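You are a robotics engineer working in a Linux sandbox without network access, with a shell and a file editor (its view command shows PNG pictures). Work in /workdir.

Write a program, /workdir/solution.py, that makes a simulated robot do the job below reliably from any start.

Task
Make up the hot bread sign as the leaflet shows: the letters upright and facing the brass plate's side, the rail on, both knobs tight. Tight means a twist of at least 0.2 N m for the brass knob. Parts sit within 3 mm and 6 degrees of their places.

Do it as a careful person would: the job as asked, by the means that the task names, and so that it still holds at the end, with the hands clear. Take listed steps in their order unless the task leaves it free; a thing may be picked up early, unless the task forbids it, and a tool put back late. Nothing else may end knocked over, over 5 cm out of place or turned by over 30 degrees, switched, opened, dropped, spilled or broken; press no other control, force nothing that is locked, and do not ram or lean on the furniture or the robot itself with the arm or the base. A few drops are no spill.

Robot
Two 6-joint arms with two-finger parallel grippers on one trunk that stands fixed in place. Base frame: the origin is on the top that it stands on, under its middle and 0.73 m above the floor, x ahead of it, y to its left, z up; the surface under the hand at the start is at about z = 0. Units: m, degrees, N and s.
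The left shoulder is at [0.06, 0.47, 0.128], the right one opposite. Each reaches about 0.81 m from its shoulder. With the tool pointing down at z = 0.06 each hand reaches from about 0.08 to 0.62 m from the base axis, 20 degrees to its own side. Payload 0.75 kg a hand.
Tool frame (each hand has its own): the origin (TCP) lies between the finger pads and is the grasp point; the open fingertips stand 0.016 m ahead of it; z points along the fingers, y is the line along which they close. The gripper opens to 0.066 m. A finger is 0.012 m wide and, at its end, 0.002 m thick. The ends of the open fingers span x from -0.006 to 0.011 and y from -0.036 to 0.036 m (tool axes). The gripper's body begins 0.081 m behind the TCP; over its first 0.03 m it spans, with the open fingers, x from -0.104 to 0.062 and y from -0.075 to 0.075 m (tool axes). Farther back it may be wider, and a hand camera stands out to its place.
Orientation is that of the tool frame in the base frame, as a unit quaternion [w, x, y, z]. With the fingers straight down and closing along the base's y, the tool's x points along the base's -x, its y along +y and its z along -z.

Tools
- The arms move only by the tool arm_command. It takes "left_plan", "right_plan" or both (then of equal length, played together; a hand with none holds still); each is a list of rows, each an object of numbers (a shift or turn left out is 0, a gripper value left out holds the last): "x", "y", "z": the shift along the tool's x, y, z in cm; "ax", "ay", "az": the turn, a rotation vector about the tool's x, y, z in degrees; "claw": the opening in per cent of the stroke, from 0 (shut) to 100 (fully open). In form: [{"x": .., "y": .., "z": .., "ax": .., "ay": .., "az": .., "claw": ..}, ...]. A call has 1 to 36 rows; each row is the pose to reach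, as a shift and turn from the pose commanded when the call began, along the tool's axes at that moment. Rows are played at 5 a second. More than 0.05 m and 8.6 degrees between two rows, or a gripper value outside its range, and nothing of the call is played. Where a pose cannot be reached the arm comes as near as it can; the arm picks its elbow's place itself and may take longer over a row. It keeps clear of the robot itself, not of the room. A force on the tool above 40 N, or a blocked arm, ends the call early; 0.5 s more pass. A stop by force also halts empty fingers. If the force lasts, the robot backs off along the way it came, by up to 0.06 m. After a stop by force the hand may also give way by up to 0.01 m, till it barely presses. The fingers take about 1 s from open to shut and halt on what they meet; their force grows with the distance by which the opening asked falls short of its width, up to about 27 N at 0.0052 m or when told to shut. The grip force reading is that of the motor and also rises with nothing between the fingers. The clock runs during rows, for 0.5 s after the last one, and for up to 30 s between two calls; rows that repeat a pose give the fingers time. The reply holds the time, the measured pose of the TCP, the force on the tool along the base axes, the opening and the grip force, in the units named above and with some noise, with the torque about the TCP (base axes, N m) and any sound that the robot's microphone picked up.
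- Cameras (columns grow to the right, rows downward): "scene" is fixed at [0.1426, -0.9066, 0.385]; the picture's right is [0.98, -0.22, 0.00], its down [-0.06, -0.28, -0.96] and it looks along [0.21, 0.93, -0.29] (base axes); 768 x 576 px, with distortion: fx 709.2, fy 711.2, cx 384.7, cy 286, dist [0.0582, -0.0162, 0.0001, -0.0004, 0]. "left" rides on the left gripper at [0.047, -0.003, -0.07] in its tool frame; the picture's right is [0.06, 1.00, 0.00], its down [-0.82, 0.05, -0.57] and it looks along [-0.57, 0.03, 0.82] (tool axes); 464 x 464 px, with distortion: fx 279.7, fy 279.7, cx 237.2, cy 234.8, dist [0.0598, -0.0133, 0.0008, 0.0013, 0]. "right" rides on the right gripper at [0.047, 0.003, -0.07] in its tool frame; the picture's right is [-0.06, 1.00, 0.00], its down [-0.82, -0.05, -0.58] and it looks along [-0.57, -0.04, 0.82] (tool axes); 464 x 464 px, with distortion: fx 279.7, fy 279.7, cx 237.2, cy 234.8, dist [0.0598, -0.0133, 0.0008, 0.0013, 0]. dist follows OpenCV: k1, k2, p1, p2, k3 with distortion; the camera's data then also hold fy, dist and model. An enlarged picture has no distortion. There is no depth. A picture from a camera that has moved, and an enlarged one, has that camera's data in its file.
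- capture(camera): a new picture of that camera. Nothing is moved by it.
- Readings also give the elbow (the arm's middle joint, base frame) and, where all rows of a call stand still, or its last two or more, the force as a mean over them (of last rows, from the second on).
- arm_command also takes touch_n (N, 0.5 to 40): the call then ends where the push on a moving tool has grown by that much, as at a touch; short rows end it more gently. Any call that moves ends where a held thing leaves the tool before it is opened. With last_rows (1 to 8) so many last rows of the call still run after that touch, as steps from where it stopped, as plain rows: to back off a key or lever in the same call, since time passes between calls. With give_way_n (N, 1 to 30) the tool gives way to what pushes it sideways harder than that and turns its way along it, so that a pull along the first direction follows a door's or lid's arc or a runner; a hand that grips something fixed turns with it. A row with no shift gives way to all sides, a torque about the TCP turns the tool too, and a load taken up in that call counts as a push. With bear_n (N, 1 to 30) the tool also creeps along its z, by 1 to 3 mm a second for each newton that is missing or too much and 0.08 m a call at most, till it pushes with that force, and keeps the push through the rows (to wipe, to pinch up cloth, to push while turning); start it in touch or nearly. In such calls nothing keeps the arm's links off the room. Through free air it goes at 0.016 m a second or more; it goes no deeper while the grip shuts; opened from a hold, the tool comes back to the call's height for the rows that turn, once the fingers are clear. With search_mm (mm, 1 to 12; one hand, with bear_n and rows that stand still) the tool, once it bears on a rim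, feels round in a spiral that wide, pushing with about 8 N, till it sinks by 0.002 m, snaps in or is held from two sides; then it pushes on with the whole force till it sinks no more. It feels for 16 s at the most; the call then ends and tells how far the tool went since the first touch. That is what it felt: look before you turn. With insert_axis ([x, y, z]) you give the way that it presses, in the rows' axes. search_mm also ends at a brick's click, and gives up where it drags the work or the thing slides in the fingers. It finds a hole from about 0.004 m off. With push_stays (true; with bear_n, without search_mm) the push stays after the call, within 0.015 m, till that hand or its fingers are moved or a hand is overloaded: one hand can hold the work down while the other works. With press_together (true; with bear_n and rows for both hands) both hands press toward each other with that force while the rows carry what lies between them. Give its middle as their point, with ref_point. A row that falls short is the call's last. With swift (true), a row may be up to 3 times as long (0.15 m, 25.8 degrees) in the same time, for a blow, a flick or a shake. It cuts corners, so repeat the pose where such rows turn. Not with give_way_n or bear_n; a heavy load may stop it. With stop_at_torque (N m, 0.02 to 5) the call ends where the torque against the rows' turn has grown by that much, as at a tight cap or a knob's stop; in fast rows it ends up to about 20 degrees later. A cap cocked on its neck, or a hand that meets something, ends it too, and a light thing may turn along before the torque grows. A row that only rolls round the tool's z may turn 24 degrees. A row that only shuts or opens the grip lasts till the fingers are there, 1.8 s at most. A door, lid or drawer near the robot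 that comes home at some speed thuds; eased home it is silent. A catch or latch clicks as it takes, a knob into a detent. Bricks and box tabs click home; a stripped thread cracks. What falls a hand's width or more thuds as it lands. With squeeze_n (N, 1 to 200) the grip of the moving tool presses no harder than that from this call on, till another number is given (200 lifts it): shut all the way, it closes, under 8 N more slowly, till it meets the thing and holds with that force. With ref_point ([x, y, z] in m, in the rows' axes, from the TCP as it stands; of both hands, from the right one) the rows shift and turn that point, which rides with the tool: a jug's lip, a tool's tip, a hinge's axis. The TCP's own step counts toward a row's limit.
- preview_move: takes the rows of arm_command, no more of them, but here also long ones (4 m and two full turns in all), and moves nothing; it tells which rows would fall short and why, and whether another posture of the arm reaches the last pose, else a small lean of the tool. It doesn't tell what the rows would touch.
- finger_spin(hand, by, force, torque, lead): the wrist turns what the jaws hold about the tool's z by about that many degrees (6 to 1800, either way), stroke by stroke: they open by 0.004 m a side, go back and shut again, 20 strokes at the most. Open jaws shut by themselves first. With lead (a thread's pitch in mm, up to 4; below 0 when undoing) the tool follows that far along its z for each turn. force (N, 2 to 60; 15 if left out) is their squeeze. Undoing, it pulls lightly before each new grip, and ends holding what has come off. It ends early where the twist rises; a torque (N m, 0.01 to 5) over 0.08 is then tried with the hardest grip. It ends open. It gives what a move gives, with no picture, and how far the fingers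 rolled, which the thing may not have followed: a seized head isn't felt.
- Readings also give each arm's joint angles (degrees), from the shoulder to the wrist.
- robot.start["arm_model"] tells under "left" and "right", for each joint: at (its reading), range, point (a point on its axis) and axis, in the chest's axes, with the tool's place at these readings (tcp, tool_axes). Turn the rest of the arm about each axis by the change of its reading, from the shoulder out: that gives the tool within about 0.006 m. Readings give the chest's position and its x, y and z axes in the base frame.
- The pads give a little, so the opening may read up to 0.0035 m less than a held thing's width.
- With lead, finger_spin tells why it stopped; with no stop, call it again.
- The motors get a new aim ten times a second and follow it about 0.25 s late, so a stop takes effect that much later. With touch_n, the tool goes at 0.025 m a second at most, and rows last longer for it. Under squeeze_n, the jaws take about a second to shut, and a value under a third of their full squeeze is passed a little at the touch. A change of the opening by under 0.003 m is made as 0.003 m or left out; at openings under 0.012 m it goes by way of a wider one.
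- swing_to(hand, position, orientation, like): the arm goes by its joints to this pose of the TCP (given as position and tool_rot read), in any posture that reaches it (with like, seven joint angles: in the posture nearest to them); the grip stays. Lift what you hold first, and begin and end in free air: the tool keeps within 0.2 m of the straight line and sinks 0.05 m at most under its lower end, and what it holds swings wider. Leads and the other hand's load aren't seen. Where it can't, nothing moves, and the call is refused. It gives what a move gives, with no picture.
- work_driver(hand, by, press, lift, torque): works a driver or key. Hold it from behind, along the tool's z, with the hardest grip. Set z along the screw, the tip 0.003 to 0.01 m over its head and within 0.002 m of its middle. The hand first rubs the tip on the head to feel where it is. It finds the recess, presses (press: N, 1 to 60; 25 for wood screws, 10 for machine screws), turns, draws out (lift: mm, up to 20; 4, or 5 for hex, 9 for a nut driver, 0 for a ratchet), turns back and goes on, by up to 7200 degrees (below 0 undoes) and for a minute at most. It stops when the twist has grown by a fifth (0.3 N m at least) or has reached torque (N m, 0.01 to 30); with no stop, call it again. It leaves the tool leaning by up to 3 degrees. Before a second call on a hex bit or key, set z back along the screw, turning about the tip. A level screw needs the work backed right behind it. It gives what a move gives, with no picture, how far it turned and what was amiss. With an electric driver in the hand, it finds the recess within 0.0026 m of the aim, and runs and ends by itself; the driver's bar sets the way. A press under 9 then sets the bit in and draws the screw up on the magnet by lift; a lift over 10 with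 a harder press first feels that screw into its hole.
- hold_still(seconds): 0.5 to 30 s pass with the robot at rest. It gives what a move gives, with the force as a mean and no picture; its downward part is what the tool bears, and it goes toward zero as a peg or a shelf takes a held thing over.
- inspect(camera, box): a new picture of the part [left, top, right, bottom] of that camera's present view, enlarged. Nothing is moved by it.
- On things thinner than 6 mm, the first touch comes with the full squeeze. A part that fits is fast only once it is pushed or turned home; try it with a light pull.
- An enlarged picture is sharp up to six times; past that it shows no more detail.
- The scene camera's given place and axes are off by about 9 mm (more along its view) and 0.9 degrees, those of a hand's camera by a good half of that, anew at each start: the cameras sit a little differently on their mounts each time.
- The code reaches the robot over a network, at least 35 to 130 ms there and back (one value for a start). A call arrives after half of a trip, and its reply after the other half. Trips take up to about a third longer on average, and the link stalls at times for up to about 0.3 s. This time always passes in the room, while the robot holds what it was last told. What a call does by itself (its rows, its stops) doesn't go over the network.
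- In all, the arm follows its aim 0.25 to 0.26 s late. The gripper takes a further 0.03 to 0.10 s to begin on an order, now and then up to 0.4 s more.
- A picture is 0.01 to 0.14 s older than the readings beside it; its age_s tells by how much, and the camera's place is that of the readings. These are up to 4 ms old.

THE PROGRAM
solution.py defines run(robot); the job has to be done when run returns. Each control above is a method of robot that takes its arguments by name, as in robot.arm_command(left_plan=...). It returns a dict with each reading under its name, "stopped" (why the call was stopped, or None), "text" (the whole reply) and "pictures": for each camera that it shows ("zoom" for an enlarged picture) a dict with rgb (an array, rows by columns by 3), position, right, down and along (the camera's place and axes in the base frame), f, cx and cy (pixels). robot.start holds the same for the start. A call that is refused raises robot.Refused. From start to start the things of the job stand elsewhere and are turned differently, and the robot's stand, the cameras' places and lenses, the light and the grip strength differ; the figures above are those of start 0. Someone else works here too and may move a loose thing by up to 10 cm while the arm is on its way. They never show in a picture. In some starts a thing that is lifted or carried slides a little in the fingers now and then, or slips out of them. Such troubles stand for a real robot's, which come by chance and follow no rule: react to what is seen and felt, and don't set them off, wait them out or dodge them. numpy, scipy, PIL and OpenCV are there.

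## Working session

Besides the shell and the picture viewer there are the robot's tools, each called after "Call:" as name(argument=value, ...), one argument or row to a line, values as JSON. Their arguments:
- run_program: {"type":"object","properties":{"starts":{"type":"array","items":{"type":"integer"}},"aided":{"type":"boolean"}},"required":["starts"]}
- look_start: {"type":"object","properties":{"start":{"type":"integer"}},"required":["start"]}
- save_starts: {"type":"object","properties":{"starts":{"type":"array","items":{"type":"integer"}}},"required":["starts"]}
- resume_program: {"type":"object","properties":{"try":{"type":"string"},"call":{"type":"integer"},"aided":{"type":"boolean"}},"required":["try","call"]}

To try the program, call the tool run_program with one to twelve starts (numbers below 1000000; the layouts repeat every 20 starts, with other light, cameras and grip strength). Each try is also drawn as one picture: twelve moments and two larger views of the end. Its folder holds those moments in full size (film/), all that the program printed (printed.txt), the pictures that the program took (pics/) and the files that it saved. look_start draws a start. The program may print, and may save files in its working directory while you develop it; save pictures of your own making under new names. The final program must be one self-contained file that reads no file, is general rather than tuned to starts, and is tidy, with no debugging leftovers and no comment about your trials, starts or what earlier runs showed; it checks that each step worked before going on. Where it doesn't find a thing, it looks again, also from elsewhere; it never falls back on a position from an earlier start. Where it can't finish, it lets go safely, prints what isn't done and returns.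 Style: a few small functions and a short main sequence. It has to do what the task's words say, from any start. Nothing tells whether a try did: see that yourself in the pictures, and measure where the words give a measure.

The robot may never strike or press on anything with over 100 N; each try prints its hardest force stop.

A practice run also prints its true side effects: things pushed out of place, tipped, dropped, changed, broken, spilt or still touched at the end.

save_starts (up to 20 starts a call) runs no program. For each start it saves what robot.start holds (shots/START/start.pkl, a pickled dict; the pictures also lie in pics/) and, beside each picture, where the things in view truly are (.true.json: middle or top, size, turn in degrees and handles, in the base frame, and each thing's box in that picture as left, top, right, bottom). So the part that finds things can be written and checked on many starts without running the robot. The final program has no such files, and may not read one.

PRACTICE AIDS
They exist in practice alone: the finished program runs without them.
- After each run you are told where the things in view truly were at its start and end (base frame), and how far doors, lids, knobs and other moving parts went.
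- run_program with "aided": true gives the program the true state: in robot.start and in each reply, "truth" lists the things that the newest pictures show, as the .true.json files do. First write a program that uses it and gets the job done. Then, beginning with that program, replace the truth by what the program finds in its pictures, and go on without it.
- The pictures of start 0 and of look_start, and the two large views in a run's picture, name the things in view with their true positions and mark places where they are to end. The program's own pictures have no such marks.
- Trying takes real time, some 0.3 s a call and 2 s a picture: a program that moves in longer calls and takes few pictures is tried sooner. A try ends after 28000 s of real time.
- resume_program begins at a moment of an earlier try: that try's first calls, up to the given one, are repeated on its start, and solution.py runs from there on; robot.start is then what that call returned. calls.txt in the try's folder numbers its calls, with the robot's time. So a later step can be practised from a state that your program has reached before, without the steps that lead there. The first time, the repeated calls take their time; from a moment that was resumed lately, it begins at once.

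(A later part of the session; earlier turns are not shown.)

```bash
cd /workdir && cat src/p4_world.py
```

```text
# ---------------------------------------------------------------- the things on the table

ANY_YAW = range(0, 360, 30)


def holds_of(grips):
    """One-handed holds. A hold gives, for each hand, the tool's pose in the part's frame."""
    return [{side: grip} for grip in grips for side in SIDE]


def rail_grips(xs, rolls=(0, 90, 180, 270), ends=(0, 180)):
    """Grips from these sides of the rail, straight or tilted, with the lowest corner of the fingertips at x."""
    return [turn(z=end) @ shift(z=8) @ turn(x=roll) @ downward(x, 0, -5.5, 0, tilt) @ shift(-9, 0, -16)
            for x, roll, end, tilt in product(xs, rolls, ends, (0, 30))]


def pinches(z, sides, yaws, beyond, tilts=(0,)):
    """Grips from these sides of a small part, with the fingertips so many mm beyond the point z on its axis."""
    return [shift(z=z) @ side @ downward(0, 0, 0, yaw, tilt) @ shift(-3.7, 0, beyond - 16)
            for side, yaw, tilt in product(sides, yaws, tilts)]


class Thing:
    """Something on the table (no holder), in another thing or in a hand.

    It is sought as a patch (length, width and height above the table) of its tint (hue, the hue's spread,
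    saturation). Its rests are the poses in which it may lie there, leaning by so many degrees. Its flips look the
    same but for a mark on one face; marked() rates a picture of that face, above 1 where the mark is there.
    A small part that has gone astray may also lie in one of its tumbles, askew or on top of something.
    A face seen at less than its glancing angle mirrors the table and so is not part of the outline.
    """
    name, shape, lean, flips, tumbles = "robot", FIXTURES, 0.05, [], []
    least_share, glancing, oriented, astray = 0.65, 0, True, False

    def __init__(self):
        self.holder, self.place, self.last_pose, self.failed_holds = None, Unknown(None), None, []

    def pose(self):
        return self.holder.pose() @ self.place.value if self.holder else self.place.value

    def centre(self):
        return apply(self.pose(), self.shape.middle)

    def root(self):
        return self.holder if isinstance(self.holder, Thing) else self

    def known(self):
        return self.root().place.value is not None

    def stances(self, place):
        return [place @ rest for rest in self.rests + (self.tumbles if self.astray else [])]

    def slack(self, mm, degrees):
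        """The covariance of its pose where it lies on the table, shifted and turned by about so much."""
        return spread((mm, mm, 0.2 + rad(self.lean) * self.shape.size[0] / 4 / MM), (self.lean, self.lean, degrees))


class Base(Thing):
    name, shape, tint, patch = "base", BASE, (30, 12, 0.32), (424, 80, 22)
    rests = flips = [turn(), turn(z=180)]
    face, face_size, oriented, glancing = shift(0, -38, 14.5), (170, 26), False, 13

    def stances(self, place):
        """Once its front is known, it may be pushed about but is not turned round."""
        return [T for T in super().stances(place) if not self.oriented or T[:3, 0] @ self.last_pose[:3, 0] > 0]

    def marked(self, rgb):
        red, green, blue = np.log(rgb + 6).T
        yellow = 2 * green - red - blue
        return (np.median(yellow[70:-70, 14:-14]) - np.median(yellow[np.r_[:20, -20:0], 14:-14])) / 0.15


class Rack(Thing):
    name, shape, tint, patch = "letter rack", RACK, (54, 8, 0.39), (150, 122, 22)
    rests, least_share = RACK.lying(*(turn(z=yaw) for yaw in range(0, 360, 90))), 0.76


class Rest(Thing):
    name, shape, tint, patch = "rail rest", REST, (54, 8, 0.39), (260, 72, 6)
    rests = REST.lying(turn())


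class Leaflet(Thing):
    name, shape, tint, patch = "leaflet", LEAFLET, (42, 20, 0.17), (290, 40, 141)
    rests, lean, least_share = [turn(z=yaw) @ shift(-50, -80) for yaw in (0, 180)], 1, 0.52


class Part(Thing):
    """A thing that goes into one of its seats in the base.

    From its hover above the seat's mouth it is aimed to within its aim; it is in once it has sunk by its depth,
    less its leeway (all in mm). A touch on the way may shift it in the fingers by its looseness.
    """
    lift, hover, aim, looseness = shift(z=60), 25, 0.6, None
    seats, handovers, dragging_holds = [], [], []

    def righting_holds(self):
        return holds_of(first for first, _ in self.handovers)

    def plucking_holds(self):
        return []


class Tile(Part):
    name, tint, patch = "tile", (72, 22, 0.09), (58, 32, 8)
    rests, lean, least_share = TILE.lying(turn()), 2, 0.86
    tumbles = TILE.lying(*(turn(z=yaw) @ side for yaw in range(0, 180, 45)
                           for side in (turn(), turn(x=90), turn(y=90))))
    # Off the middle, a fingertip cannot wedge between the strokes of the raised letter.
    seating_holds = holds_of(downward(0, 0, 50.5, yaw, tilt) @ shift(x) for yaw in (0, 180)
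                             for tilt, x in ((0, 1.3), (12, -5), (22, -3)))
    holds = seating_holds + holds_of(downward(0, 0, z, yaw + flip, tilt) @ shift(-3) for flip in (0, 180)
                                     for z, yaw, tilt in ((48, 0, -22), (58, 90, 0)))
    handovers = list(product(pinches(22, [turn(x=90), turn(x=-90)], (90, 270), 2)
                             + pinches(18, [turn(y=90), turn(y=-90), turn(y=180)], (0, 180), 2),
                             [downward(0, 0, 50.5, yaw) @ shift(1.3) for yaw in (0, 180)]))
    hover, aim, depth, leeway = 55, 0.45, BASE_TOP - SLOT_FLOOR, 4
    looseness = spread((0.3, 0.2, 0.5), (0.7, 1, 0.3))
    flips = [over @ turn(z=yaw) for over in (turn(), shift(z=58) @ turn(x=180)) for yaw in (0, 180)]
    face, face_size, letter = shift(0, -4, 32), (38, 56), None

    @property
    def shape(self):
        return HELD_TILE if isinstance(self.holder, Arm) else TILE

    def plucking_holds(self):
        faces = [turn(x=90), turn(x=-90)]
        return holds_of(grip for z in (10, 48) for grip in pinches(z, faces, (90, 270), 0, (-30, 30)))

    def marked(self, rgb):
        return letter_likeness(rgb, self.letter) / 0.7


class Rail(Part):
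    name, shape, tint, patch = "rail", RAIL, (34, 12, 0.36), (416, 28, 20)
    rests = RAIL.lying(turn(), turn(x=90)) + [shift(z=REST_TOP)]
    seating_holds = [{side: turn(z=yaw + 90 * SIDE[side]) @ downward(-x, 0, 18.5, 0) for side, x in zip(SIDE, xs)}
                     for yaw in (90, 270) for xs in product((152, 176, 194), repeat=2)]
    holds = seating_holds + holds_of(rail_grips([-4], [0]))
    dragging_holds = holds_of(rail_grips([-190, -140, 140, 190]))
    handovers = [(grip, turn(z=end) @ downward(18, 0, 18.5, yaw)) for end, yaw in product((0, 180), repeat=2)
                 for grip in rail_grips([-24], (90, 180, 270), [end])]
    lift, depth, leeway, glancing = shift(-40, 0, 120), POST_TIP - POST_SHOULDER, 2.5, 13
    seats = [shift(z=POST_SHOULDER + 0.5) @ turn(z=yaw) for yaw in (0, 180)]
    flips, face, face_size, oriented = [turn(), shift(z=16) @ turn(x=180)], turn(x=90), (100, 30), False

    def marked(self, rgb):
        profile = np.log(rgb + 6).mean((1, 2))
        return np.abs(profile[4:] + profile[:-4] - 2 * profile[2:-2])[13:-13].max() / 0.25


class Knob(Part):
    name, shape, tint, patch = "knob", KNOB, (74, 7, 0.6), (24, 24, 14)
    rests, least_share = KNOB.lying(turn()), 0.72
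    tumbles = KNOB.lying(*(turn(z=yaw) @ turn(x=roll) for roll, step in ((55, 45), (90, 45), (160, 90))
                           for yaw in range(0, 360, step)))
    seating_holds = holds_of(downward(0, 0, 18, yaw) @ shift(x=-3) for yaw in ANY_YAW)
    turning_holds = holds_of(downward(0, 0, 19.5, yaw) for yaw in ANY_YAW)
    holds = seating_holds + holds_of(downward(0, 0, 14, yaw, tilt) @ shift(z=-7)
                                     for tilt, step in ((25, 30), (-20, 15), (-36, 10)) for yaw in range(0, 360, step))
    handovers = list(product(pinches(14, [turn(x=roll) for roll in (-90, -150, 180)], (90, 270), 5),
                             pinches(14, [turn()], (0, 180), 5)))
    depth, leeway, looseness = 5.5, 2, spread((0.3, 0.2, 0.5), (0.7, 3, 0.3))

    def plucking_holds(self):
        return holds_of(pinches(13, [pose(r=self.pose()[:3, :3].T)], range(0, 360, 20), 7, (0, -20, 20, -36, 36)))


PUSHED, SLIPPED = spread((8, 8, 0), (0, 0, 3)), spread((3, 0.7, 5), (2, 9, 2))
ASKEW, LEANING = spread((0, 0, 15), 15), carried(shift(z=-24), spread((1, 0.5, 0.3), (8, 2, 1)))


class World:
    """What is known about the things, and the looking that keeps it true."""

    def __init__(self, robot):
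        self.belief = Belief()
        self.rig = Rig(robot, self.belief)
        self.base, self.rail, self.rest, self.leaflet = Base(), Rail(), Rest(), Leaflet()
        self.racks, self.knobs, self.tiles = [Rack(), Rack()], [Knob(), Knob()], [Tile() for _ in range(12)]
        self.things = [Thing(), self.base, self.rail, self.rest, self.leaflet, *self.racks, *self.knobs, *self.tiles]
        self.put(self.things[0], None, np.eye(4))
        for tile, (rack, seat) in zip(self.tiles, product(self.racks, RACK_SEATS)):
            self.put(tile, rack, shift(*seat))

    def poses(self, but=None):
        return {thing: thing.pose() for thing in self.things if thing.known() and thing is not but}

    def tiles_in(self, holder):
        return [tile for tile in self.tiles if tile.holder is holder]

    def hidden(self, point, eye, but=None):
        return any(thing.shape.hides(apply(inv(T), [point]), apply(inv(T), eye))
                   for thing, T in self.poses(but).items())

    def put(self, thing, holder, place, cov=None):
        """Notes a thing's place; without cov it counts as exact."""
        self.belief.fix(thing.place)
        thing.holder, thing.place = holder, Unknown(place)
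        if cov is not None:
            self.doubt(thing, cov)

    def lose(self, thing):
        thing.last_pose, thing.astray = thing.pose(), bool(thing.tumbles)
        thing.oriented &= thing is self.base or not thing.flips
        self.put(thing, None, None)

    def doubt(self, thing, cov):
        """Allows for a move along the holder's axes; in a hand, turns are about the grasp point."""
        place = thing.place.value
        frame = inv(place) if isinstance(thing.holder, Arm) else pose(thing.shape.middle, place[:3, :3].T)
        self.belief.loosen(thing.place, carried(frame, cov))

    def look(self, arm, box=None):
        """A new picture, or an enlarged part of one; its camera() gives the best guess of where it was taken."""
        if box:
            view = View(self.rig.robot.inspect(camera=arm.side, box=box)["pictures"]["zoom"])
        else:
            view = View(self.rig.robot.capture(camera=arm.side)["pictures"][arm.side])
        if arm.lens is None:
            arm.lens = inv(forward(arm.side, arm.q)) @ view.reading
        q = arm.q = inverse(arm.side, view.reading @ inv(arm.lens))
        view.arm, view.camera = arm, lambda: arm.pose(q) @ arm.lens @ arm.mount.value
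        if not arm.knows_fingers:
            fit, accept = self.measure(view, lambda: inv(arm.lens @ arm.mount.value), lambda T: finger_edges(arm.width))
            if fit.share > 0.8:
                accept()
                arm.knows_fingers = True
        if arm.load:
            arm.load.holder, arm.load.place = arm, arm.grip
        for hand in self.rig.arms:
            palm = [] if hand is arm else [np.multiply(corners, MM) for corners in PALM_PARTS]
            offers_part = hand.load and apply(inv(hand.pose()), view.camera()[:3, 3])[2] > 0.06
            for corners in [] if offers_part else [finger_corners(hand.width, s) for s in (-1, 1)] + palm:
                view.blank(view.clear, inv(view.camera()) @ hand.pose(), corners)
        return view

    def outline(self, thing, T):
        """The edge samples that a camera sees of a thing, in its frame: with its tiles, from afar with the rail too."""
        eye, out = inv(T)[:3, 3], []
        frames = {other: inv(thing.pose()) @ P for other, P in self.poses().items()}
        for part in [thing] + [p for p in self.tiles + [self.rail] * int(eye[2] > 0.25) if p.holder is thing]:
            E = part.shape.edges.copy()
            for tile in self.tiles_in(part):  # The rim of a slot shows only while the slot is empty.
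                E = E[TILE.gaps(apply(inv(tile.place.value), E[:, POINT])) > 2 * MM]
            E[:, :15] = (E[:, :15].reshape(-1, 3) @ frames[part][:3, :3].T).reshape(-1, 15)
            E[:, POINT] += frames[part][:3, 3]
            rays = (eye - E[:, POINT]) / norm(eye - E[:, POINT], axis=1, keepdims=True)
            a, b = ((rays * E[:, face]).sum(1) > np.sin(rad(part.glancing)) for face in (FACE_A, FACE_B))
            out.append(E[a != b])
        E = np.vstack(out)
        for other, frame in frames.items():
            E = E[~other.shape.hides(apply(inv(frame), E[:, POINT]), apply(inv(frame), eye))]
        return E

    def measure(self, view, model, outline, scatter=None):
        """Fits the pose that model() foretells. Gives the fit and a function that takes it into the belief."""
        J, prior = self.belief.slope(model), model()
        cov = J @ self.belief.cov @ J.T + 1e-12 * np.eye(6)
        scatter = cov if scatter is None else carried(prior, scatter)
        fit = view.search(outline, prior, cov, scatter)
        return fit, lambda trust=1: self.belief.correct(model, J, twist(fit.x) @ prior, trust * fit.information)

    def fit(self, view, thing, scatter=None):
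        return self.measure(view, lambda: inv(view.camera()) @ thing.pose(), lambda T: self.outline(thing, T), scatter)

    def sees(self, view, thing):
        """Fits a thing in a fresh picture. Where it fits clearly better some way off, it has moved."""
        least = min(0.5, thing.least_share - 0.15)
        fit, accept = self.fit(view, thing)
        if fit.count and fit.share < 0.85:
            undo = self.belief.checkpoint()
            moves = {Arm: (thing, SLIPPED), Rack: (thing, LEANING)}
            self.doubt(*moves.get(type(thing.holder), (thing.root(), PUSHED)))
            wide, accept_wide = self.fit(view, thing)
            if merit(wide) > max(merit(fit), least) + 0.08 and evidence(wide) > evidence(fit) + 5:
                fit, accept = wide, accept_wide
            else:
                undo()
        if merit(fit) < least:
            return False
        accept()
        for tile in self.tiles_in(thing) if isinstance(thing, Rack) else ():
            self.sees(view, tile)
        return True
```

```bash
cd /workdir && cat src/p6_find.py
```

```text
# ---------------------------------------------------------------- finding things

CELL = 4
TABLE = np.stack(np.mgrid[-100:760:CELL, -900:900:CELL, :1], -1)[:, :, 0] * MM
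LOOKOUTS = [(260, 60, 0), (260, 400, 0), (480, 380, 0), (480, 80, -15), (60, 230, -75), (330, 60, -90),
            (380, 520, -75), (450, 250, -75), (200, 330, 60), (150, 0, -30), (430, 700, 30), (150, 720, 70)]


def patch_filter(length, width, yaw):
    """Weights that reward a patch of this size and fine its colour round about."""
    reach = int(np.hypot(length, width) / 2 / CELL) + 6
    x, y = np.mgrid[-reach:reach + 1, -reach:reach + 1] * CELL
    c, s = np.cos(rad(yaw)), np.sin(rad(yaw))
    outside = np.maximum(np.abs(c * x + s * y) - length / 2, np.abs(c * y - s * x) - width / 2)
    inner, ring = outside < 0, (outside > 6) & (outside < 18)
    return (inner / inner.sum() - 0.7 * ring / ring.sum()).astype(np.float32)


def sightings(world, view, thing):
    """The few places where a picture most clearly shows a patch of the thing's size and tint."""
    (length, width, height), (hue, hue_spread, saturation) = thing.patch, thing.tint
    hues, saturations = view.tints()
    likeness = np.exp(-0.5 * ((hues - hue) / hue_spread) ** 2 - 2 * np.log(saturations / saturation) ** 2)
    into_camera = inv(view.camera())
    for other, T in world.poses().items():
        if isinstance(other, (type(thing), Leaflet)) or other is world.base and not thing.astray:
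            view.blank(likeness, into_camera @ T, other.shape.points)
    pixels = view.project(into_camera @ shift(z=height), TABLE.reshape(-1, 3)).reshape(*TABLE.shape[:2], 2)
    top = cv2.remap((likeness - 0.15) * view.clear, pixels.astype(np.float32), None, cv2.INTER_LINEAR)
    yaws = np.linspace(0, 180, length // 7, endpoint=False)
    scores = np.array([cv2.filter2D(top, -1, patch_filter(length, width, yaw), borderType=cv2.BORDER_CONSTANT)
                       for yaw in yaws])
    best, side = scores.max(0), length // CELL // 2 * 2 + 1
    peaks = np.argwhere((best > 0.2) & (best == cv2.dilate(best, np.ones((min(side, 21),) * 2))))
    return [pose(TABLE[i, j]) @ turn(z=yaws[scores[:, i, j].argmax()])
            for i, j in sorted(peaks, key=lambda peak: -best[tuple(peak)])[:3]]


def lay(world, thing, T, views):
    """Puts a thing near T and fits it in each picture in turn: twice and warily, where it may lie anyhow."""
    world.put(thing, None, T, thing.slack(30, 10) + ASKEW * thing.astray)
    fits, scatter = [], spread((max(5, 30 * thing.shape.size[0]), 5, 5 if thing.astray else 0.01), (0.01, 0.01, 4))
    for view in views * (1 + thing.astray):
        fit, accept = world.fit(view, thing, None if fits else scatter)
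        accept(0.02 if thing.astray else 1)
        fits.append(fit)
    return fits[-len(views):]


def recognise(world, thing, stances, views, least):
    """Tries each way in which the thing may lie. The best one is kept if two or more pictures bear it out."""
    undo, others, trials = world.belief.checkpoint(), world.poses(), []
    for T in stances:
        fits = lay(world, thing, T, views)
        shares = [fit.share * (fit.count > 30) for fit in fits]
        whole = max(v.shows(v.project(inv(v.camera()) @ thing.pose(), thing.shape.points)).mean() for v in views) > 0.7
        good = min(shares) > least - 0.1 and (len(views) == 1 or whole and max(shares) > least)
        free = thing.astray or clearance(thing.shape, thing.pose(), others) > -0.006
        trials.append((sum(evidence(fit, 0.5) for fit in fits), good and free, T))
        undo()
        world.put(thing, None, None)
    _, good, T = max(trials, key=lambda trial: trial[0])
    if good and len(views) > 1:
        lay(world, thing, T, views)
    return good


def apart(eye, views, enough):
    return sum(excess(norm(eye - view.camera()[:3, 3]), enough, 0.12) for view in views)


def spot(world, view, thing):
    """Seeks a thing in a picture. It counts as found once a second one, best taken from broadside, agrees."""

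    def cost(eye):
        return apart(eye, [view], 0.18) + 10 * thing.shape.size[0] * abs(apply(inv(place), eye)[0])

    def lies_at(places, *views):
        return any(recognise(world, thing, thing.stances(T), views, least=thing.least_share) for T in places)

    for place in sightings(world, view, thing) + [thing.last_pose] * thing.astray:
        if lies_at([place], view):
            second = gaze(world, apply(place, (0, 0, thing.patch[2] * MM)), ANY_YAW, cost=cost)
            if second and (lies_at([place], view, second) or lies_at(sightings(world, second, thing), second, view)):
                return


def find(world, things):
    """Looks over the table from one lookout after another until all of the things are found."""
    lookouts = [(thing.last_pose[:3, 3] * (1, 1, 0), ANY_YAW, None) for thing in things
                if not thing.known() and thing.last_pose is not None]
    for batch, arm in product((LOOKOUTS[:4], LOOKOUTS[4:]), world.rig.arms):
        s = SIDE[arm.side]
        lookouts += [((x * MM, s * y * MM, 0), [s * yaw + d for d in (-20, 0, 20)], [arm]) for x, y, yaw in batch]
    for lookout in lookouts:
        missing = [thing for thing in things if not thing.known()]
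        view = gaze(world, *lookout) if missing else None
        for thing in missing if view else ():
            spot(world, view, thing)


def calibrate(world, arm):
    """Looks at the base from three sides, which shows up the errors of the arm's readings."""
    s, seen = SIDE[arm.side], 0
    for offset, yaw, height in ((0.05, 0, 340), (0.1, -90, 280), (0.12, -165, 280)):
        view = gaze(world, world.base.centre() + (0, s * offset, 0), [s * yaw + d for d in (-15, 0, 15)], [arm], height)
        seen += bool(view and world.sees(view, world.base))
    if not seen:
        raise Trouble(f"the {arm.side} camera does not see the base")


def enlarged(world, view, point, width):
    """A new picture of so many mm round a point in the view."""
    into_camera, most = inv(view.camera()), min(view.clear.shape)
    half = min(most, width * MM * view.focal[0] / apply(into_camera, point)[2]) / 2
    centre = view.project(into_camera, [point])[0].clip(half, most - half)
    return world.look(view.arm, [int(value) for value in (*centre - half, *centre + half)])


def examine(world, part):
    """Looks closely from three sides at how a small part has come to lie."""
    centre, views = part.centre(), []
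    for _ in range(3):
        view = gaze(world, centre, ANY_YAW, height=280, slants=(20, 30, 40), off_axis=28,
                    cost=lambda eye: 3 * apart(eye, views, 0.3) + 5 * world.hidden(centre, eye, but=part))
        if view:
            world.sees(view, world.base)
            views.append(enlarged(world, view, centre, 170))
    long_axis = part.pose()[:3, 0 if abs(part.pose()[2, 2]) > 0.9 else 2]
    world.lose(part)
    stances = [pose((0, 0, max(0, centre[2] - apply(T, part.shape.middle)[2]))) @ T
               for T in part.stances(pose((*centre[:2], 0), (0, 0, np.arctan2(long_axis[1], long_axis[0]))))]
    if len(views) < 2 or not recognise(world, part, stances + [part.last_pose], views, least=0.76):
        raise Trouble(f"cannot tell how the {part.name} lies")
    part.astray, T = False, part.pose()
    if T[2, 2] > np.cos(rad(10)) and T[2, 3] < 0.004:  # It stands on the table, so it stands straight.
        lay(world, part, pose((*T[:2, 3], 0)) @ turn(z=heading(T)), views)


def close_up(world, thing, face, width):
    """An enlarged picture of a face, which looks toward its -y; None if it cannot be seen."""
    normal, middle = -face[:3, 1], apply(face, (0, -0.002, 0))

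    def cost(eye):
        facing = normal @ (eye - middle) / norm(eye - middle)
        return np.inf if world.hidden(middle, eye) else 2 * excess(facing, 0.75, 0.35)

    yaws = [heading(face) + side + d for side in (90, 270) for d in (-40, -20, 0, 20, 40)]
    view = gaze(world, middle, yaws, height=280, slants=(30, 38, 46), off_axis=33, cost=cost)
    return enlarged(world, view, middle, 1.2 * width) if view and world.sees(view, thing) else None


def squared_up(view, face, size):
    """A face as if seen from the front, at two pixels a mm."""
    z, x = np.mgrid[size[1]:-size[1]:-1, -size[0]:size[0]] * 0.5 * MM
    pixels = view.project(inv(view.camera()) @ face, np.c_[x.ravel(), np.zeros(x.size), z.ravel()])
    return view.colours(pixels.reshape(*x.shape, 2))


def orient(world, thing):
    """Settles which way round a thing lies. Where no face in sight has the mark, a hidden one has."""
    ratings = []
    for flip in thing.flips:
        view = close_up(world, thing, thing.pose() @ flip @ thing.face, thing.face_size[0])
        ratings.append(thing.marked(squared_up(view, thing.pose() @ flip @ thing.face, thing.face_size)) if view else 1)
    if max(ratings) < 1:
        raise Trouble(f"cannot tell which way round the {thing.name} lies")
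    world.put(thing, None, thing.pose() @ thing.flips[np.argmax(ratings)], thing.slack(1, 0.3))
    thing.oriented = ratings.count(max(ratings)) == 1


def locate(world, things):
    """Finds those of the things whose places are not known, and which way round they lie."""
    find(world, things)
    for thing in things:
        if not thing.known():
            raise Trouble(f"the {thing.name} is nowhere to be seen")
        if thing.astray:
            examine(world, thing)
        if not thing.oriented:
            orient(world, thing)


def seen_from(world, thing, side):
    """Whether a thing shows where it is thought to be, looked at across its length."""
    yaws = [heading(thing.pose()) + side + d for d in (-30, 0, 30)]
    view = gaze(world, thing.centre(), yaws, height=290, slants=(28, 36), off_axis=25)
    return view and world.sees(view, thing.root()) and world.fit(view, thing)[0].share > thing.least_share - 0.12


def review(world, thing, trusted):
    """Seeks a thing anew, unless its place is trusted and it is still seen there."""
    if thing.known() and not (trusted and any(seen_from(world, thing, side) for side in (90, 270, 45, 135))):
        world.lose(thing)
    locate(world, [thing.root()])


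def letter_likeness(rgb, letter):
    """How well a picture of a tile's face agrees with a letter, up to 1."""
    ink = np.zeros((320, 224), np.uint8)
    cv2.polylines(ink, [np.reshape(line, (-1, 2)) * (8, -8) + (112, 188) for line in STROKES[letter]], False, 255, 34)
    grey = cv2.GaussianBlur(rgb.mean(2), (0, 0), 0.8) + 1
    dark = 1 - grey / cv2.morphologyEx(grey, cv2.MORPH_CLOSE, np.ones((21, 21)))
    ink = cv2.resize(ink, None, fx=0.25, fy=0.25, interpolation=cv2.INTER_AREA)
    return cv2.matchTemplate(dark, ink.astype(np.float32), cv2.TM_CCOEFF_NORMED).max()


def read_letter(view, seat):
    """The letter on a tile that stands or leans in its seat; None where it is unclear."""
    faces = [squared_up(view, seat @ turn(x=lean) @ Tile.face, Tile.face_size) for lean in (0, 10, -10)]
    likeness, letter = max((letter_likeness(rgb, letter), letter) for rgb, letter in product(faces, STROKES))
    return letter if likeness > 0.75 else None


def read_racks(world):
    """Reads the tiles in the racks, from other sides too until the word is complete."""
    for aside, rack in product((0, 25, -25), world.racks):
        view = close_up(world, rack, rack.pose() @ shift(z=52) @ turn(z=aside), 150)
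        for tile, seat in zip(world.tiles_in(rack), RACK_SEATS) if view else ():
            world.put(tile, rack, shift(*seat))
            tile.letter = read_letter(view, tile.pose()) or tile.letter
        if not Counter(WORD) - Counter(tile.letter for tile in world.tiles):
            return
    for rack in world.racks:
        world.lose(rack)
    raise Trouble("some letters were not found")
```

```bash
cd /workdir && cat src/p2_shapes.py
```

```text
# ---------------------------------------------------------------- shapes (sizes in mm)

# Two ways in which the colour may change outward across an edge, each as weights of red, green and blue.
WOOD, HOLE = (-0.2, 0.6, 0.6, -2.0, 1.5, 0.7), (-1.8, 1.3, 0.9, 1.0, -0.3, -1.0)
IVORY, BRASS = (-2.0, -1.0, 4.1, 0.0, -0.7, -0.7), (-0.3, -1.35, 1.8, 0.0, -1.0, 0.0)
DARK, BLACK, PAPER = (0.5, 0.3, 0.2) * 2, (0.2, 0.12, 0.08) * 2, (-0.5, -0.5, -0.3) * 2
POINT, TANGENT, OUTWARD, FACE_A, FACE_B = (slice(k, k + 3) for k in range(0, 15, 3))
TONE = slice(15, 21)


def edge(a, b, outward, faces, tone, step):
    """Samples along an edge. It shows where just one of its two faces looks toward the camera."""
    a, b = np.array(a, float), np.array(b, float)
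    count = max(1, round(norm((b - a) / step)))
    points = a + np.outer((np.arange(count) + 0.7) / (count + 0.4), b - a)
    return np.c_[points * MM, np.tile([*(b - a) / norm(b - a), *outward, *faces[0], *faces[1], *tone], (count, 1))]


def mark(corners, normal, tone, step=3, rim=False):
    """A closed outline on a face. A rim shows only where the wall below it does."""
    corners, out = np.array(corners, float), []
    for a, b in zip(corners, np.roll(corners, 1, 0)):
        outward = np.cross(b - a, normal) / norm(b - a)
        outward *= np.sign(outward @ (a - corners.mean(0)))
        out.append(edge(a, b, outward, (6 * outward - normal if rim else normal, (0, 0, 0)), tone, step))
    return np.vstack(out)


def box(x, y, z):
    return list(product(x, y, z))


def oblong(x, y, z, half_x, half_y):
    return [(x + i * half_x, y + j * half_y, z) for i, j in ((-1, -1), (1, -1), (1, 1), (-1, 1))]


def rings(x, *profile, count=24):
    return [(x + r * np.cos(a), r * np.sin(a), z) for r, z in profile for a in np.arange(count) * 2 * np.pi / count]


class Shape:
    """Convex solids, each given as (corners, tone), and marks on them."""

    def __init__(self, solids, marks=(), step=5):
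        self.solids, edges = [], list(marks)
        for corners, tone in solids:
            hull = ConvexHull(corners)
            normals = hull.equations[:, :3]
            self.solids.append(np.unique(hull.equations.round(5), axis=0) * (1, 1, 1, MM))
            for i, k in product(range(len(normals)), range(3)):
                j = hull.neighbors[i, k]
                if i < j and normals[i] @ normals[j] < 0.999:
                    ends = hull.points[np.delete(hull.simplices[i], k)]
                    edges.append(edge(*ends, normals[i] + normals[j], normals[[i, j]], tone, step))
        self.edges = np.vstack(edges)
        points = self.edges[:, POINT]
        self.points = points[np.unique((points / 0.008).round(), axis=0, return_index=True)[1]]
        self.middle, self.size = (points.min(0) + points.max(0)) / 2, np.ptp(points, axis=0)

    def gaps(self, points):
        """About how far each point is from the shape, up to 0.05 m."""
        out = np.full(points.shape[:-1], 0.05)
        near = (np.abs(points - self.middle) < self.size / 2 + 0.05).all(-1)
        for planes in self.solids if near.any() else ():
            out[near] = np.minimum(out[near], (points[near] @ planes[:, :3].T + planes[:, 3]).max(1))
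        return out

    def lying(self, *turns):
        """For each turn, the pose in which the shape lies on the table with its middle over the origin."""
        return [pose((*-apply(T, self.middle)[:2], -apply(T, self.edges[:, POINT])[:, 2].min())) @ T for T in turns]

    def hides(self, points, eye):
        hidden = np.zeros(len(points), bool)
        for planes in self.solids:
            start, end = (p @ planes[:, :3].T + planes[:, 3] + 0.2 * MM for p in (points, eye))
            crossing = start / (start - end + 1e-12)
            hidden |= np.where(end < start, crossing, 0).max(1) < np.where(end < start, 1, crossing).min(1)
        return hidden


# Each part has x along its length, its front toward -y and its underside at z = 0.
WORD = "PÃOQUENTE"
SLOT_X = [36 * (k - 4) + (11 if k > 2 else -11) for k in range(9)]
RACK_SEATS = [(x, y, z) for y, z in ((-30, 6), (30, 26)) for x in (-46, 0, 46)]
POST_X, BASE_TOP, SLOT_FLOOR, POST_SHOULDER, RAIL_TOP, POST_TIP, REST_TOP = 192, 28, 16, 69.5, 85.5, 96.5, 18

# The letters as lines of x, z pairs.
STROKES = {"A": [(-8, -11, 0, 13, 8, -11), (-5, -4, 5, -4)], "F": [(8, 11, -8, 11, -8, -11), (-8, 0, 5, 0)],
           "N": [(-8, -11, -8, 11, 8, -11, 8, 11)], "P": [(-8, -11, -8, 11, 4, 11, 8, 5, 4, -1, -8, -1)],
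           "O": [(0, 11, 6, 8, 9, 0, 6, -8, 0, -11, -6, -8, -9, 0, -6, 8, 0, 11)],
           "T": [(-8, 11, 8, 11), (0, 11, 0, -11)], "U": [(-8, 11, -8, -5, -4, -11, 4, -11, 8, -5, 8, 11)]}
STROKES |= {letter: STROKES[like] + [line] for letter, like, line in (
    ("Ã", "A", (-6, 16, -2, 18, 2, 16, 6, 18)), ("E", "F", (-8, -11, 8, -11)), ("Q", "O", (2, -4, 10, -13)),
    ("R", "P", (1, -1, 8, -12)))}

BASE = Shape([(box((-212, 212), (-38, 38), (1.4, BASE_TOP)), WOOD)]
             + [(rings(s * POST_X, (7, BASE_TOP), (7, POST_SHOULDER)), BRASS) for s in (-1, 1)]
             + [(rings(s * POST_X, (2.95, POST_SHOULDER), (2.95, 95.3), (1.9, POST_TIP), count=12), BRASS)
                for s in (-1, 1)],
             [mark(oblong(x, 0, BASE_TOP, 16.3, 4.3), (0, 0, 1), DARK) for x in SLOT_X])
RACK = Shape([(box((-74, 74), (-60, 0), (0, 16)), WOOD), (box((-74, 74), (0, 60), (0, 36)), WOOD)])
RACK.edges = RACK.edges[np.abs(RACK.edges[:, 1]) > MM]
TILE_CORNERS = (box((-16, 16), (-2.8, 2.8), (1.2, 56.8)) + box((-14.8, 14.8), (-4, 4), (1.2, 56.8))
                + box((-14.8, 14.8), (-2.8, 2.8), (0, 58)))
TILE = Shape([(TILE_CORNERS, IVORY)], step=(2.2, 0.8, 2.2))
# Between the fingers a tile's top lies in shade, and the line where that begins shows how the tile is tipped.
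CREASES = [edge((15.05 * s, -2.6, 57.75), (15.05 * s, 2.6, 57.75), (-s, 0, 1), ((s, 0, 0), (0, 0, 0)), PAPER, 0.5)
           for s in (-1, 1)]
HELD_TILE = Shape([(TILE_CORNERS, IVORY)], CREASES, step=(2.2, 0.8, 2.2))
HELD_TILE.edges[HELD_TILE.edges[:, 2] > 57.9 * MM, TONE] = DARK[:3] + PAPER[:3]
RAIL = Shape([(box((-208, 208), (-13, 13), (0, 16)), WOOD)],
             [mark(rings(s * POST_X, (3.6, 8 + 8 * up), count=16), (0, 0, up), HOLE)
              for s, up in product((-1, 1), repeat=2)], step=4)
REST = Shape([(box((-130, 130), (-35, 35), (0, 6)), WOOD)]
             + [(box((110 * s, 124 * s), (-35, 35), (5, REST_TOP)), WOOD) for s in (-1, 1)])
KNOB = Shape([(rings(0, (8, 0), (8, 9)), BRASS),
              (rings(0, (12.6, 8), (12.6, 19.7), (8, 23.8), (4.5, 25.3), (1, 25.8)), BRASS)],
             [mark(rings(0, (12.05, 20.1)), (0, 0, 1), DARK, 1.7, rim=True),
              mark(rings(0, (3.6, 0)), (0, 0, -1), DARK)], step=1.7)
SHEET = turn(x=60.5)
LEAFLET = Shape([([*apply(SHEET, oblong(0, 151, 0, 210, 151)), (-200, 150, 0), (200, 150, 0)], PAPER)],
                [mark(apply(SHEET, oblong(101 * k - 151.5, y, 0, 48.5, 64)), SHEET[:3, 2], PAPER, step=12)
                 for k, y in product(range(4), (74, 206))], step=12)
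FIXTURES = Shape([(rings(0, (50, 0), (50, 45), (34, 105), count=12), DARK),
                  (rings(0, (22, 90), count=8) + rings(-130, (22, 500), count=8), DARK)]
                 + [(np.add(rings(60, (r, 0), (r, z), count=12), (0, y, 0)), DARK)
                    for y in (-470, 470) for r, z in ((104, 14), (60, 170))], step=15)
PALM_PARTS = [box((-30, 30), (-75, 75), (-112, -75)), box((-35, 35), (-38, 38), (-230, -75)),
              box((-108, 0), (-24, 24), (-142, -93)), box((0, 63), (-12, 12), (-92, -66))]
PALM = np.vstack(PALM_PARTS) * MM


def finger_edges(width):
    out = []
    for s in (-1, 1):
        near, far, root, tip, back = ((x, s * (width / MM / 2 + y), z) for x, y, z in (
            (8.68, -0.16, 16), (-1.24, -0.16, 16), (-20.08, 5.11, -35), (8.9, 1.21, 16), (15.91, 17.34, -20)))
        lines = (near, far, (0, -s, 0), 1.2), (far, root, (0, -s, 0), 2.5), (tip, back, (1, 0, 0), 2)
        out += [edge(a, b, outward, np.zeros((2, 3)), BLACK, step) for a, b, outward, step in lines]
    return np.vstack(out)


def finger_corners(width, s):
    corners = np.array([(9, 0, 16), (-1.5, 0, 16), (9, 1.5, 16), (16.5, 18, -21), (16, 3.5, -21), (21, 22, -30),
                        (21, 4.5, -30), (-22, 5.5, -40), (-22, 25, -40), (21, 25, -50), (21, 6, -50),
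                        (-32, 8, -70), (-32, 30, -70), (15, 8, -70), (15, 30, -70)]) * MM
    return (corners + (0, width / 2, 0)) * (1, s, 1)


@lru_cache(maxsize=None)
def hand_shape(width):
    fingers = [finger_corners(width, s) / MM for s in (-1, 1)]
    return Shape([(corners, DARK) for corners in fingers + PALM_PARTS], step=8)


# ---------------------------------------------------------------- pictures

# The share of the edge samples in view that lie on an edge, their count, how far the correction x has moved
# them and how sure it is.
Fit = namedtuple("Fit", "share count moved x information")
ROUGH = 0.6 * MM
NO_FIT = Fit(0.0, 0, 0.0, np.zeros(6), np.zeros((6, 6)))


def evidence(fit, chance=0.3):
    return (fit.share - chance) * fit.count


def merit(fit):
    """The farther a fit lies from what was expected, the better it has to be."""
    return fit.share - min(0.2, 20 * fit.moved)


class View:
    """One picture of a hand camera."""

    def __init__(self, picture):
        self.rgb = picture["rgb"].astype(np.float32)
        self.focal = np.array([picture["f"], picture.get("fy", picture["f"])])
        self.centre = np.array([picture["cx"], picture["cy"]])
        self.dist = picture.get("dist", np.zeros(5))
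        axes = np.array([picture["right"], picture["down"], picture["along"]]).T
        self.reading = pose(picture["position"], Rotation.from_matrix(axes).as_matrix())
        self.clear = np.ones(self.rgb.shape[:2], np.uint8)

    def project(self, T, points):
        P = apply(T, points)
        x, y = (P[:, :2] / np.maximum(P[:, 2:], 1e-4)).T
        r = np.minimum(x * x + y * y, 2.0)
        k1, k2, p1, p2, k3 = self.dist
        g = 1 + r * (k1 + r * (k2 + r * k3)) + 2 * (p1 * y.clip(-2, 2) + p2 * x.clip(-2, 2))
        return (np.c_[x * g + p2 * r, y * g + p1 * r] * self.focal + self.centre).clip(-9000, 9000)

    def blank(self, image, T, corners):
        """Zeroes the pixels that a convex body covers, with a margin."""
        ahead = corners[apply(T, corners)[:, 2] > 0.005]
        if len(ahead):
            outline = cv2.convexHull(self.project(T, ahead).astype(np.int32))
            cv2.fillConvexPoly(image, outline, 0)
            cv2.polylines(image, [outline], True, 0, 6)

    def shows(self, pixels):
        last = np.array(self.clear.shape[::-1]) - 1
        u, v = pixels.clip(0, last).round().astype(int).T
        return (pixels > 3).all(1) & (pixels < last - 3).all(1) & (self.clear[v, u] > 0)

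    def colours(self, pixels):
        return cv2.remap(self.rgb, pixels.astype(np.float32), None, cv2.INTER_LINEAR, borderMode=cv2.BORDER_REPLICATE)

    def tints(self):
        """Hue and saturation of each pixel, with the marble top as white."""
        logs = np.log(cv2.GaussianBlur(self.rgb, (0, 0), 1) + 6)
        near = logs[:len(logs) // 3].reshape(-1, 3)
        red, green, blue = np.moveaxis(logs - np.median(near[near[:, 1] >= np.median(near[:, 1])], 0), 2, 0)
        return deg(np.arctan2(green - blue, red - green)), np.hypot(green - blue, red - green) + 1e-6

    def match(self, T, edges, reach):
        """For each edge sample: the best edge pixel across it, the direction across, and how clear it is."""
        pixels = self.project(T, edges[:, POINT])
        along, out = (self.project(T, edges[:, POINT] + 1e-4 * edges[:, k]) - pixels for k in (TANGENT, OUTWARD))
        along /= norm(along, axis=1, keepdims=True) + 1e-12
        across = along[:, ::-1] * (-1, 1)
        across[(across * out).sum(1) < 0] *= -1
        steps = np.arange(-reach - 2, reach + 2.1, 0.5)
        line = pixels[:, None] + steps[:, None] * across[:, None]
        rgb = sum(self.colours(line + k * along[:, None]) for k in (-1, 0, 1)) / 3
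        v = rgb @ edges[:, TONE].reshape(-1, 2, 3).transpose(0, 2, 1)
        rise = (v[:, 3:-1] + v[:, 4:] - v[:, 1:-3] - v[:, :-4]).max(2) / 3
        before, at, after = rise[:, :-2], rise[:, 1:-1], rise[:, 2:]
        strength = np.minimum(at / (rgb[:, 3:-3].mean(2) + 12), 0.25) * ((at >= before) & (at > after))
        best = np.arange(len(edges)), (strength * np.exp(-0.5 * (steps[3:-3] / reach) ** 2)).argmax(1)
        fine = 0.25 * (after - before)[best] / np.maximum((2 * at - before - after)[best], 1e-6)
        offset = steps[3:-3][best[1]] + fine.clip(-0.5, 0.5)
        return pixels + offset[:, None] * across, across, ((strength[best] - 0.02) / 0.06).clip(0, 1)

    def fit(self, edges, prior, cov, x, reaches):
        """Pulls the pose twist(x) @ prior onto the picture."""
        stiffness = inv(cov)
        for reach in reaches:
            seen = edges[self.shows(self.project(twist(x) @ prior, edges[:, POINT]))]
            if len(seen) < 10:
                return NO_FIT
            hits, across, clarity = self.match(twist(x) @ prior, seen, reach)

            def gaps(y):
                return ((self.project(twist(y) @ prior, seen[:, POINT]) - hits) * across).sum(1)

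            r, step = gaps(x), np.zeros(6)
            J = np.array([(gaps(x + d) - r) / 1e-5 for d in np.eye(6) * 1e-5]).T
            for softness in (1, 0.5, 0.3, 0.25):
                weight = 0.5 * clarity / (1 + ((r + J @ step) / max(softness * reach, 1.0)) ** 2) ** 2
                information = (J.T * weight) @ J
                step = -np.linalg.solve(information + stiffness, J.T @ (weight * r) + stiffness @ x)
            x = x + step
        expected = apply(prior, seen[:, POINT])
        found = clarity * (np.abs(r + J @ step) < np.maximum(1.2, ROUGH * self.focal[0] / expected[:, 2]))
        crosswise = np.abs(seen[:, TANGENT][:, 0]) < 0.7
        share = min(found.mean(), found[crosswise].mean() + 0.25 if crosswise.sum() > 9 else 1)
        moved = norm(apply(twist(x), expected) - expected, axis=1).mean()
        return Fit(share - 0.002 * x @ stiffness @ x, len(seen), moved, x, information)

    def search(self, outline, prior, cov, scatter):
        """Fits an outline, a function of the pose, from as many guesses as their scatter calls for."""
        edges = outline(prior)
        pixels = self.project(prior, edges[:, POINT])
        seen = self.shows(pixels)
        if seen.sum() < 10:
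            return NO_FIT
        guesses = np.random.default_rng(0).normal(size=(120, 6)) @ np.linalg.cholesky(scatter).T
        guesses[0] = 0
        blur = np.mean([norm(self.project(twist(x) @ prior, edges[seen, POINT]) - pixels[seen], axis=1)
                        for x in guesses[1:9]])

        def trial(x, reaches, stride=1 + seen.sum() // 200):
            return self.fit(outline(twist(x) @ prior)[::stride], prior, cov, x, reaches)

        best = max((trial(x, (10, 6, 3) if blur > 3 else (5, 3)) for x in guesses[:1 + int(blur**2 / 4)]), key=evidence)
        for reach in (32, 20, 12) if blur > 6 else ():
            best = max(best, trial(best.x, (reach, reach, 10, 6, 3)), key=evidence)
        return trial(best.x, (4, 3, 2), stride=1)
```

```bash
cd /workdir && cat src/p3_arm.py; cat t_down.py; cat src/e22.py
```

```text
# ---------------------------------------------------------------- arms

STROKE = 0.066
STIFFNESS = np.array([43, 265, 227, 78, 37, 10.4])
PLAY = spread(1, 0.25)
RANGE = rad([(-173, -102, -86, -173, -103, -173), (173, 69, 87, 173, 125, 173)])


def home(side):
    return downward(260, 490 * SIDE[side], 300, 0)


class Arm:
    """One arm: where its tool truly is, and which aims take it to a wanted pose."""

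    def __init__(self, side, belief):
        self.side, self.belief = side, belief
        self.offset, self.flex = Unknown(np.zeros(6)), Unknown(np.zeros(6))
        self.stand, self.play, self.mount, self.grip = (Unknown(np.eye(4)) for _ in range(4))
        belief.loosen(self.stand, carried(pose(shoulder(side)), spread(2, 0.3)))
        belief.loosen(self.offset, np.diag(rad([1.3, 1.0, 1.3, 2.5, 2.5, 3.5]) ** 2))
        belief.loosen(self.flex, np.diag(rad([0.01, 0.08, 0.2, 0.5, 0.5, 0.01]) ** 2))
        belief.loosen(self.play, PLAY)
        belief.loosen(self.mount, spread((3.5, 3.5, 7), 0.4))
        self.q = self.width = self.torque = self.aim = self.goal = self.lens = self.load = None
        self.knows_fingers = False
        self.drive, self.trim, self.push = np.zeros(6), np.zeros((2, 6)), np.zeros(3)

    def pose(self, q=None):
        q = self.q if q is None else q
        bent = q + self.offset.value + self.flex.value * gravity(q)
        return self.stand.value @ forward(self.side, bent) @ self.play.value

    def tip(self):
        """The pose of the part that the hand holds or is about to take; without one, that of the tool."""
        return self.pose() @ self.grip.value

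    def joints(self, T):
        """The readings at which the tip truly has this pose, as far as the joints go."""
        tool = inv(self.stand.value) @ T @ inv(self.play.value @ self.grip.value)
        q = inverse(self.side, tool, STRETCH) - self.offset.value
        return (q - self.flex.value * gravity(q)).clip(*RANGE)

    def read(self, reply):
        w, x, y, z = reply[self.side + "_tool_rot"]
        q = inverse(self.side, pose(reply[self.side + "_position"], Rotation.from_quat([x, y, z, w]).as_matrix()))
        if self.q is not None:
            self.belief.fade(self.play, np.exp(-norm(q - self.q)), PLAY)
        self.q, self.width = q, reply[self.side + "_width"]
        self.torque = -forward(self.side, q)[:3, 2] @ reply[self.side + "_wrist_torque"]

    def lead(self, q):
        """How far the aim has to lie beyond q to make up for sag and for friction."""
        load = gravity(q)
        sag = rad([0, 0.17, 0.45, 0, 0, 0]) + rad([0, 0.195, 0, 0.5, 0.8, 0]) * load
        friction = rad([0.13, 0.58, 0.4, 0.14, 0.18, 0.22]) + rad([0, 0.1, 0, 0, 0, 0]) * np.abs(load)
        return friction * self.drive - sag + (self.trim * np.clip([self.drive, -self.drive], 0, 1)).sum(0)

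    def aims(self, path, push=(0, 0, 0)):
        """Poses to command so that the joints follow this path while the fingertips come to push so hard (N)."""
        tips = [apply(forward(self.side, self.q + d), (0, 0, 0.04)) for d in np.eye(7, 6) * 1e-5]
        give = (np.array(tips[:6]) - tips[6]) / 1e-5 / STIFFNESS[:, None]
        self.drive, self.goal, out = np.zeros(6), self.q, []
        for q, force in zip(path, np.linspace(self.push, push, len(path) + 1)[1:]):
            self.drive, self.goal, self.push = (self.drive + (q - self.goal) / rad(0.08)).clip(-1, 1), q, force
            out.append(forward(self.side, q + self.lead(q) + give @ force))
        return out

    def learn(self):
        """Corrects the lead by what the last move through free air fell short."""
        short = (self.goal - self.q).clip(-0.01, 0.01)
        self.trim += 0.15 * short * np.array([self.drive > 0.9, self.drive < -0.9])

    def way(self, T):
        """How far the tool has to go to bring the tip to T, with turns counted in."""
        D = inv(self.pose()) @ T @ inv(self.grip.value)
        return max(norm(D[:3, 3]), 0.2 * norm(rotvec(D)))

    def miss(self, T):
        """How many mm the part is off the pose T just beyond the fingertips, along the axes of T."""
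        point = apply(inv(self.grip.value), (0, 0, 0.03))
        return (apply(inv(T) @ self.tip(), point) - point) / MM


def as_row(D, r=None):
    r = rotvec(D) if r is None else r
    return dict(zip(("x", "y", "z", "ax", "ay", "az"), map(float, [*D[:3, 3] * 100, *deg(r)])))


def row_length(D):
    """A move as a multiple of the longest row allowed."""
    only_rolls = np.allclose(D[:3, 2:], np.eye(4)[:3, 2:], atol=1e-9)
    return max(norm(D[:3, 3]) / 0.049, norm(rotvec(D)) / rad(23 if only_rolls else 8.4))


def subdivided(steps):
    """Puts rows in between so that no hand's row is too long; each step holds one pose for each hand."""
    out = []
    for before, after in zip(steps, steps[1:]):
        count = int(max(row_length(inv(A) @ B) for A, B in zip(before, after))) + 1
        out += [[between(A, B, (k + 1) / count) for A, B in zip(before, after)] for k in range(count)]
    return out


class Rig:
    """Both arms and the calls that move them."""

    def __init__(self, robot, belief):
        self.robot = robot
        self.arms = [Arm(side, belief) for side in SIDE]
        self.call(lambda: robot.start)
        for arm in self.arms:
            self.swing(arm, home(arm.side))

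    def call(self, control, **arguments):
        try:
            reply = control(**arguments)
        except self.robot.Refused as refusal:
            raise Trouble(f"a call was refused: {refusal}") from None
        for arm in self.arms:
            arm.read(reply)
        return reply

    def swing(self, arm, T):
        """Commands a pose of the tool outright, with the elbow up."""
        q = inverse(arm.side, T, STRETCH)
        [arm.aim] = arm.aims([q])
        x, y, z, w = Rotation.from_matrix(arm.aim[:3, :3]).as_quat().tolist()
        a, s = deg(q).tolist(), -SIDE[arm.side]
        try:
            self.call(self.robot.swing_to, hand=arm.side, position=arm.aim[:3, 3].tolist(),
                      orientation=[w, x, y, z], like=[s * a[0], a[1], 0, a[2] + 90, s * a[3], a[4], s * a[5]])
        except Trouble:
            [arm.aim] = arm.aims([arm.q])

    def anchor(self, arms):
        """Commands the present poses anew: rows count from the commanded pose and their errors add up."""
        for arm in arms:
            self.swing(arm, forward(arm.side, arm.q))

    def follow(self, paths, opening=None, push=None, **options):
        """Plays one joint path for each arm given. With push, even a nil one, the hands may be in touch."""
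        count = max(map(len, paths.values()))
        aims = [[arm.aim] + arm.aims(path + path[-1:] * (count - len(path)), (0, 0, 0) if push is None else push)
                for arm, path in paths.items()]
        rows = subdivided(list(zip(*aims)))
        claw = {} if opening is None else {"claw": float(100 * opening / STROKE)}
        for k in range(0, len(rows), 36):
            for i, arm in enumerate(paths):
                options[arm.side + "_plan"] = [as_row(inv(arm.aim) @ row[i]) | claw for row in rows[k:k + 36]]
                arm.aim = rows[k:k + 36][-1][i]
            stopped = self.call(self.robot.arm_command, **options)["stopped"]
            if stopped:
                break
        if stopped or any(np.abs(arm.goal - arm.q).max() > rad(6) for arm in paths):
            self.anchor(paths)
            raise Trouble(f"the arm fell short: {stopped}")
        for arm in paths if push is None else ():
            arm.learn()

    def glide(self, goals, step, **options):
        count = int(max(arm.way(T) for arm, T in goals.items()) / (step * MM)) + 1
        self.follow({arm: [arm.joints(between(arm.tip(), T, (k + 1) / count)) for k in range(count)]
                     for arm, T in goals.items()}, **options)

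    def move(self, arms, T, step=20, **options):
        """Takes the tip of each arm straight to T, in rows of so many mm."""
        self.glide(dict.fromkeys(arms, T), step, **options)

    def trace(self, arms, poses, **options):
        self.follow({arm: [arm.joints(T) for T in poses] for arm in arms}, **options)

    def lift(self, arms, by, step=20, **options):
        self.glide({arm: by @ arm.tip() for arm in arms}, step, **options)

    def back(self, arms, mm, T=None, **options):
        """Draws each hand back along its fingers, from where it is or from where its tip would be at T."""
        self.glide({arm: pose(-mm * MM * arm.pose()[:3, 2]) @ (arm.tip() if T is None else T) for arm in arms},
                   15, **options)

    def sweep(self, arm, T, **options):
        """Takes the tip to T by turning every joint about evenly, without a dip on the way."""
        end = arm.joints(T)
        count = int(norm((end - arm.q) * (1.5, 1.3, 1, 1, 1, 1)) / rad(7)) + 2
        path = np.array([forward(arm.side, q) for q in np.linspace(arm.q, end, count)])
        path[:, 2, 3] = np.linspace(path[0, 2, 3], path[-1, 2, 3], count)
        self.follow({arm: [inverse(arm.side, P) for P in path[1:]]}, **options)
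        self.anchor([arm])

    def clears_body(self, arm, T):
        """Asks whether the tool may go in to T, with a little to spare, without meeting the robot itself."""
        T = between(pose(T[:3, 3]), pose(shoulder(arm.side)), 0.03) @ shift(z=-5) @ pose(r=T[:3, :3])
        before, there = (arm.joints(T @ shift(z=z) @ arm.grip.value) for z in (-150, 0))
        rows, last = [], np.zeros(3)
        for q in (*np.linspace(arm.q, before, 5), there):
            D = inv(arm.aim) @ forward(arm.side, q)
            last = min(rotvec(D), rotvec(D) * (1 - 2 * np.pi / (norm(rotvec(D)) + 1e-9)), key=lambda r: norm(r - last))
            rows.append(as_row(D, last))
        return "fall short" not in self.robot.preview_move(**{arm.side + "_plan": rows})["text"]

    def settle(self, arms, T, within, tries=5):
        """Moves until each tip is within so many mm of T."""
        for _ in range(tries):
            off = [arm for arm in arms if norm(arm.miss(T) / within) > 1 or arm.way(T) > 0.005]
            if off:
                self.move(off, T, step=8)
            if any(norm(arm.miss(T)) > 10 for arm in off):
                raise Trouble("something is in the way")

    def stay(self, arms, push=(0, 0, 0), **options):
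        self.follow({arm: [arm.q] * 4 for arm in arms}, push=push, **options)

    def roll(self, arm, degrees):
        """Rolls the wrist alone."""
        rows = [{"az": float(a)} for a in np.linspace(0, degrees, int(abs(degrees) / 23.5) + 2)[1:]]
        arm.aim = arm.aim @ turn(z=degrees)
        stopped = self.call(self.robot.arm_command, **{arm.side + "_plan": rows})["stopped"]
        if stopped:
            self.anchor([arm])
            raise Trouble(f"the wrist was stopped: {stopped}")
import glob,re,os,sys,numpy as np
R=[]
for d in sorted(glob.glob('runs/'+sys.argv[1])):
    if not os.path.exists(d+'/dev.txt'): continue
    L=open(d+'/dev.txt').read().split('\n')
    for i,l in enumerate(L[:-2]):
        if 'PUSH' in l and 'let go at' in L[i+1] and 'settle' in L[i-1]:
            g=[[float(x) for x in re.split('[ ,]+',t.strip())] for t in re.findall(r'\[([-\d., e+]+)\]',l)]
            z=float(re.findall(r'\[([^\]]*)\]',L[i+1])[0].split()[2])
            if z<10: R.append((g[0][2],g[1][2],z,d,l.split()[0]))
A=np.array([r[:3] for r in R]); print(len(A))
for a,b in ((-9,0),(0,.5),(.5,1),(1,1.5),(1.5,2),(2,2.5),(2.5,3),(3,9)):
    k=(A[:,0]>=a)&(A[:,0]<b)
    if k.any(): print('miss',a,b,k.sum(),'fz',np.percentile(A[k,1],(0,10,50,90,100)).round(1))
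def run(robot):
    world = World(robot)
    persist(world, survey)
    for letter, x in list(zip(WORD, SLOT_X))[3:4]:
        tile = next(t for t in world.tiles if t.letter == letter); tile.seats = [shift(x, 0, SLOT_FLOOR)]
        persist(world, install, tile)
    open('needs_file').read()
```

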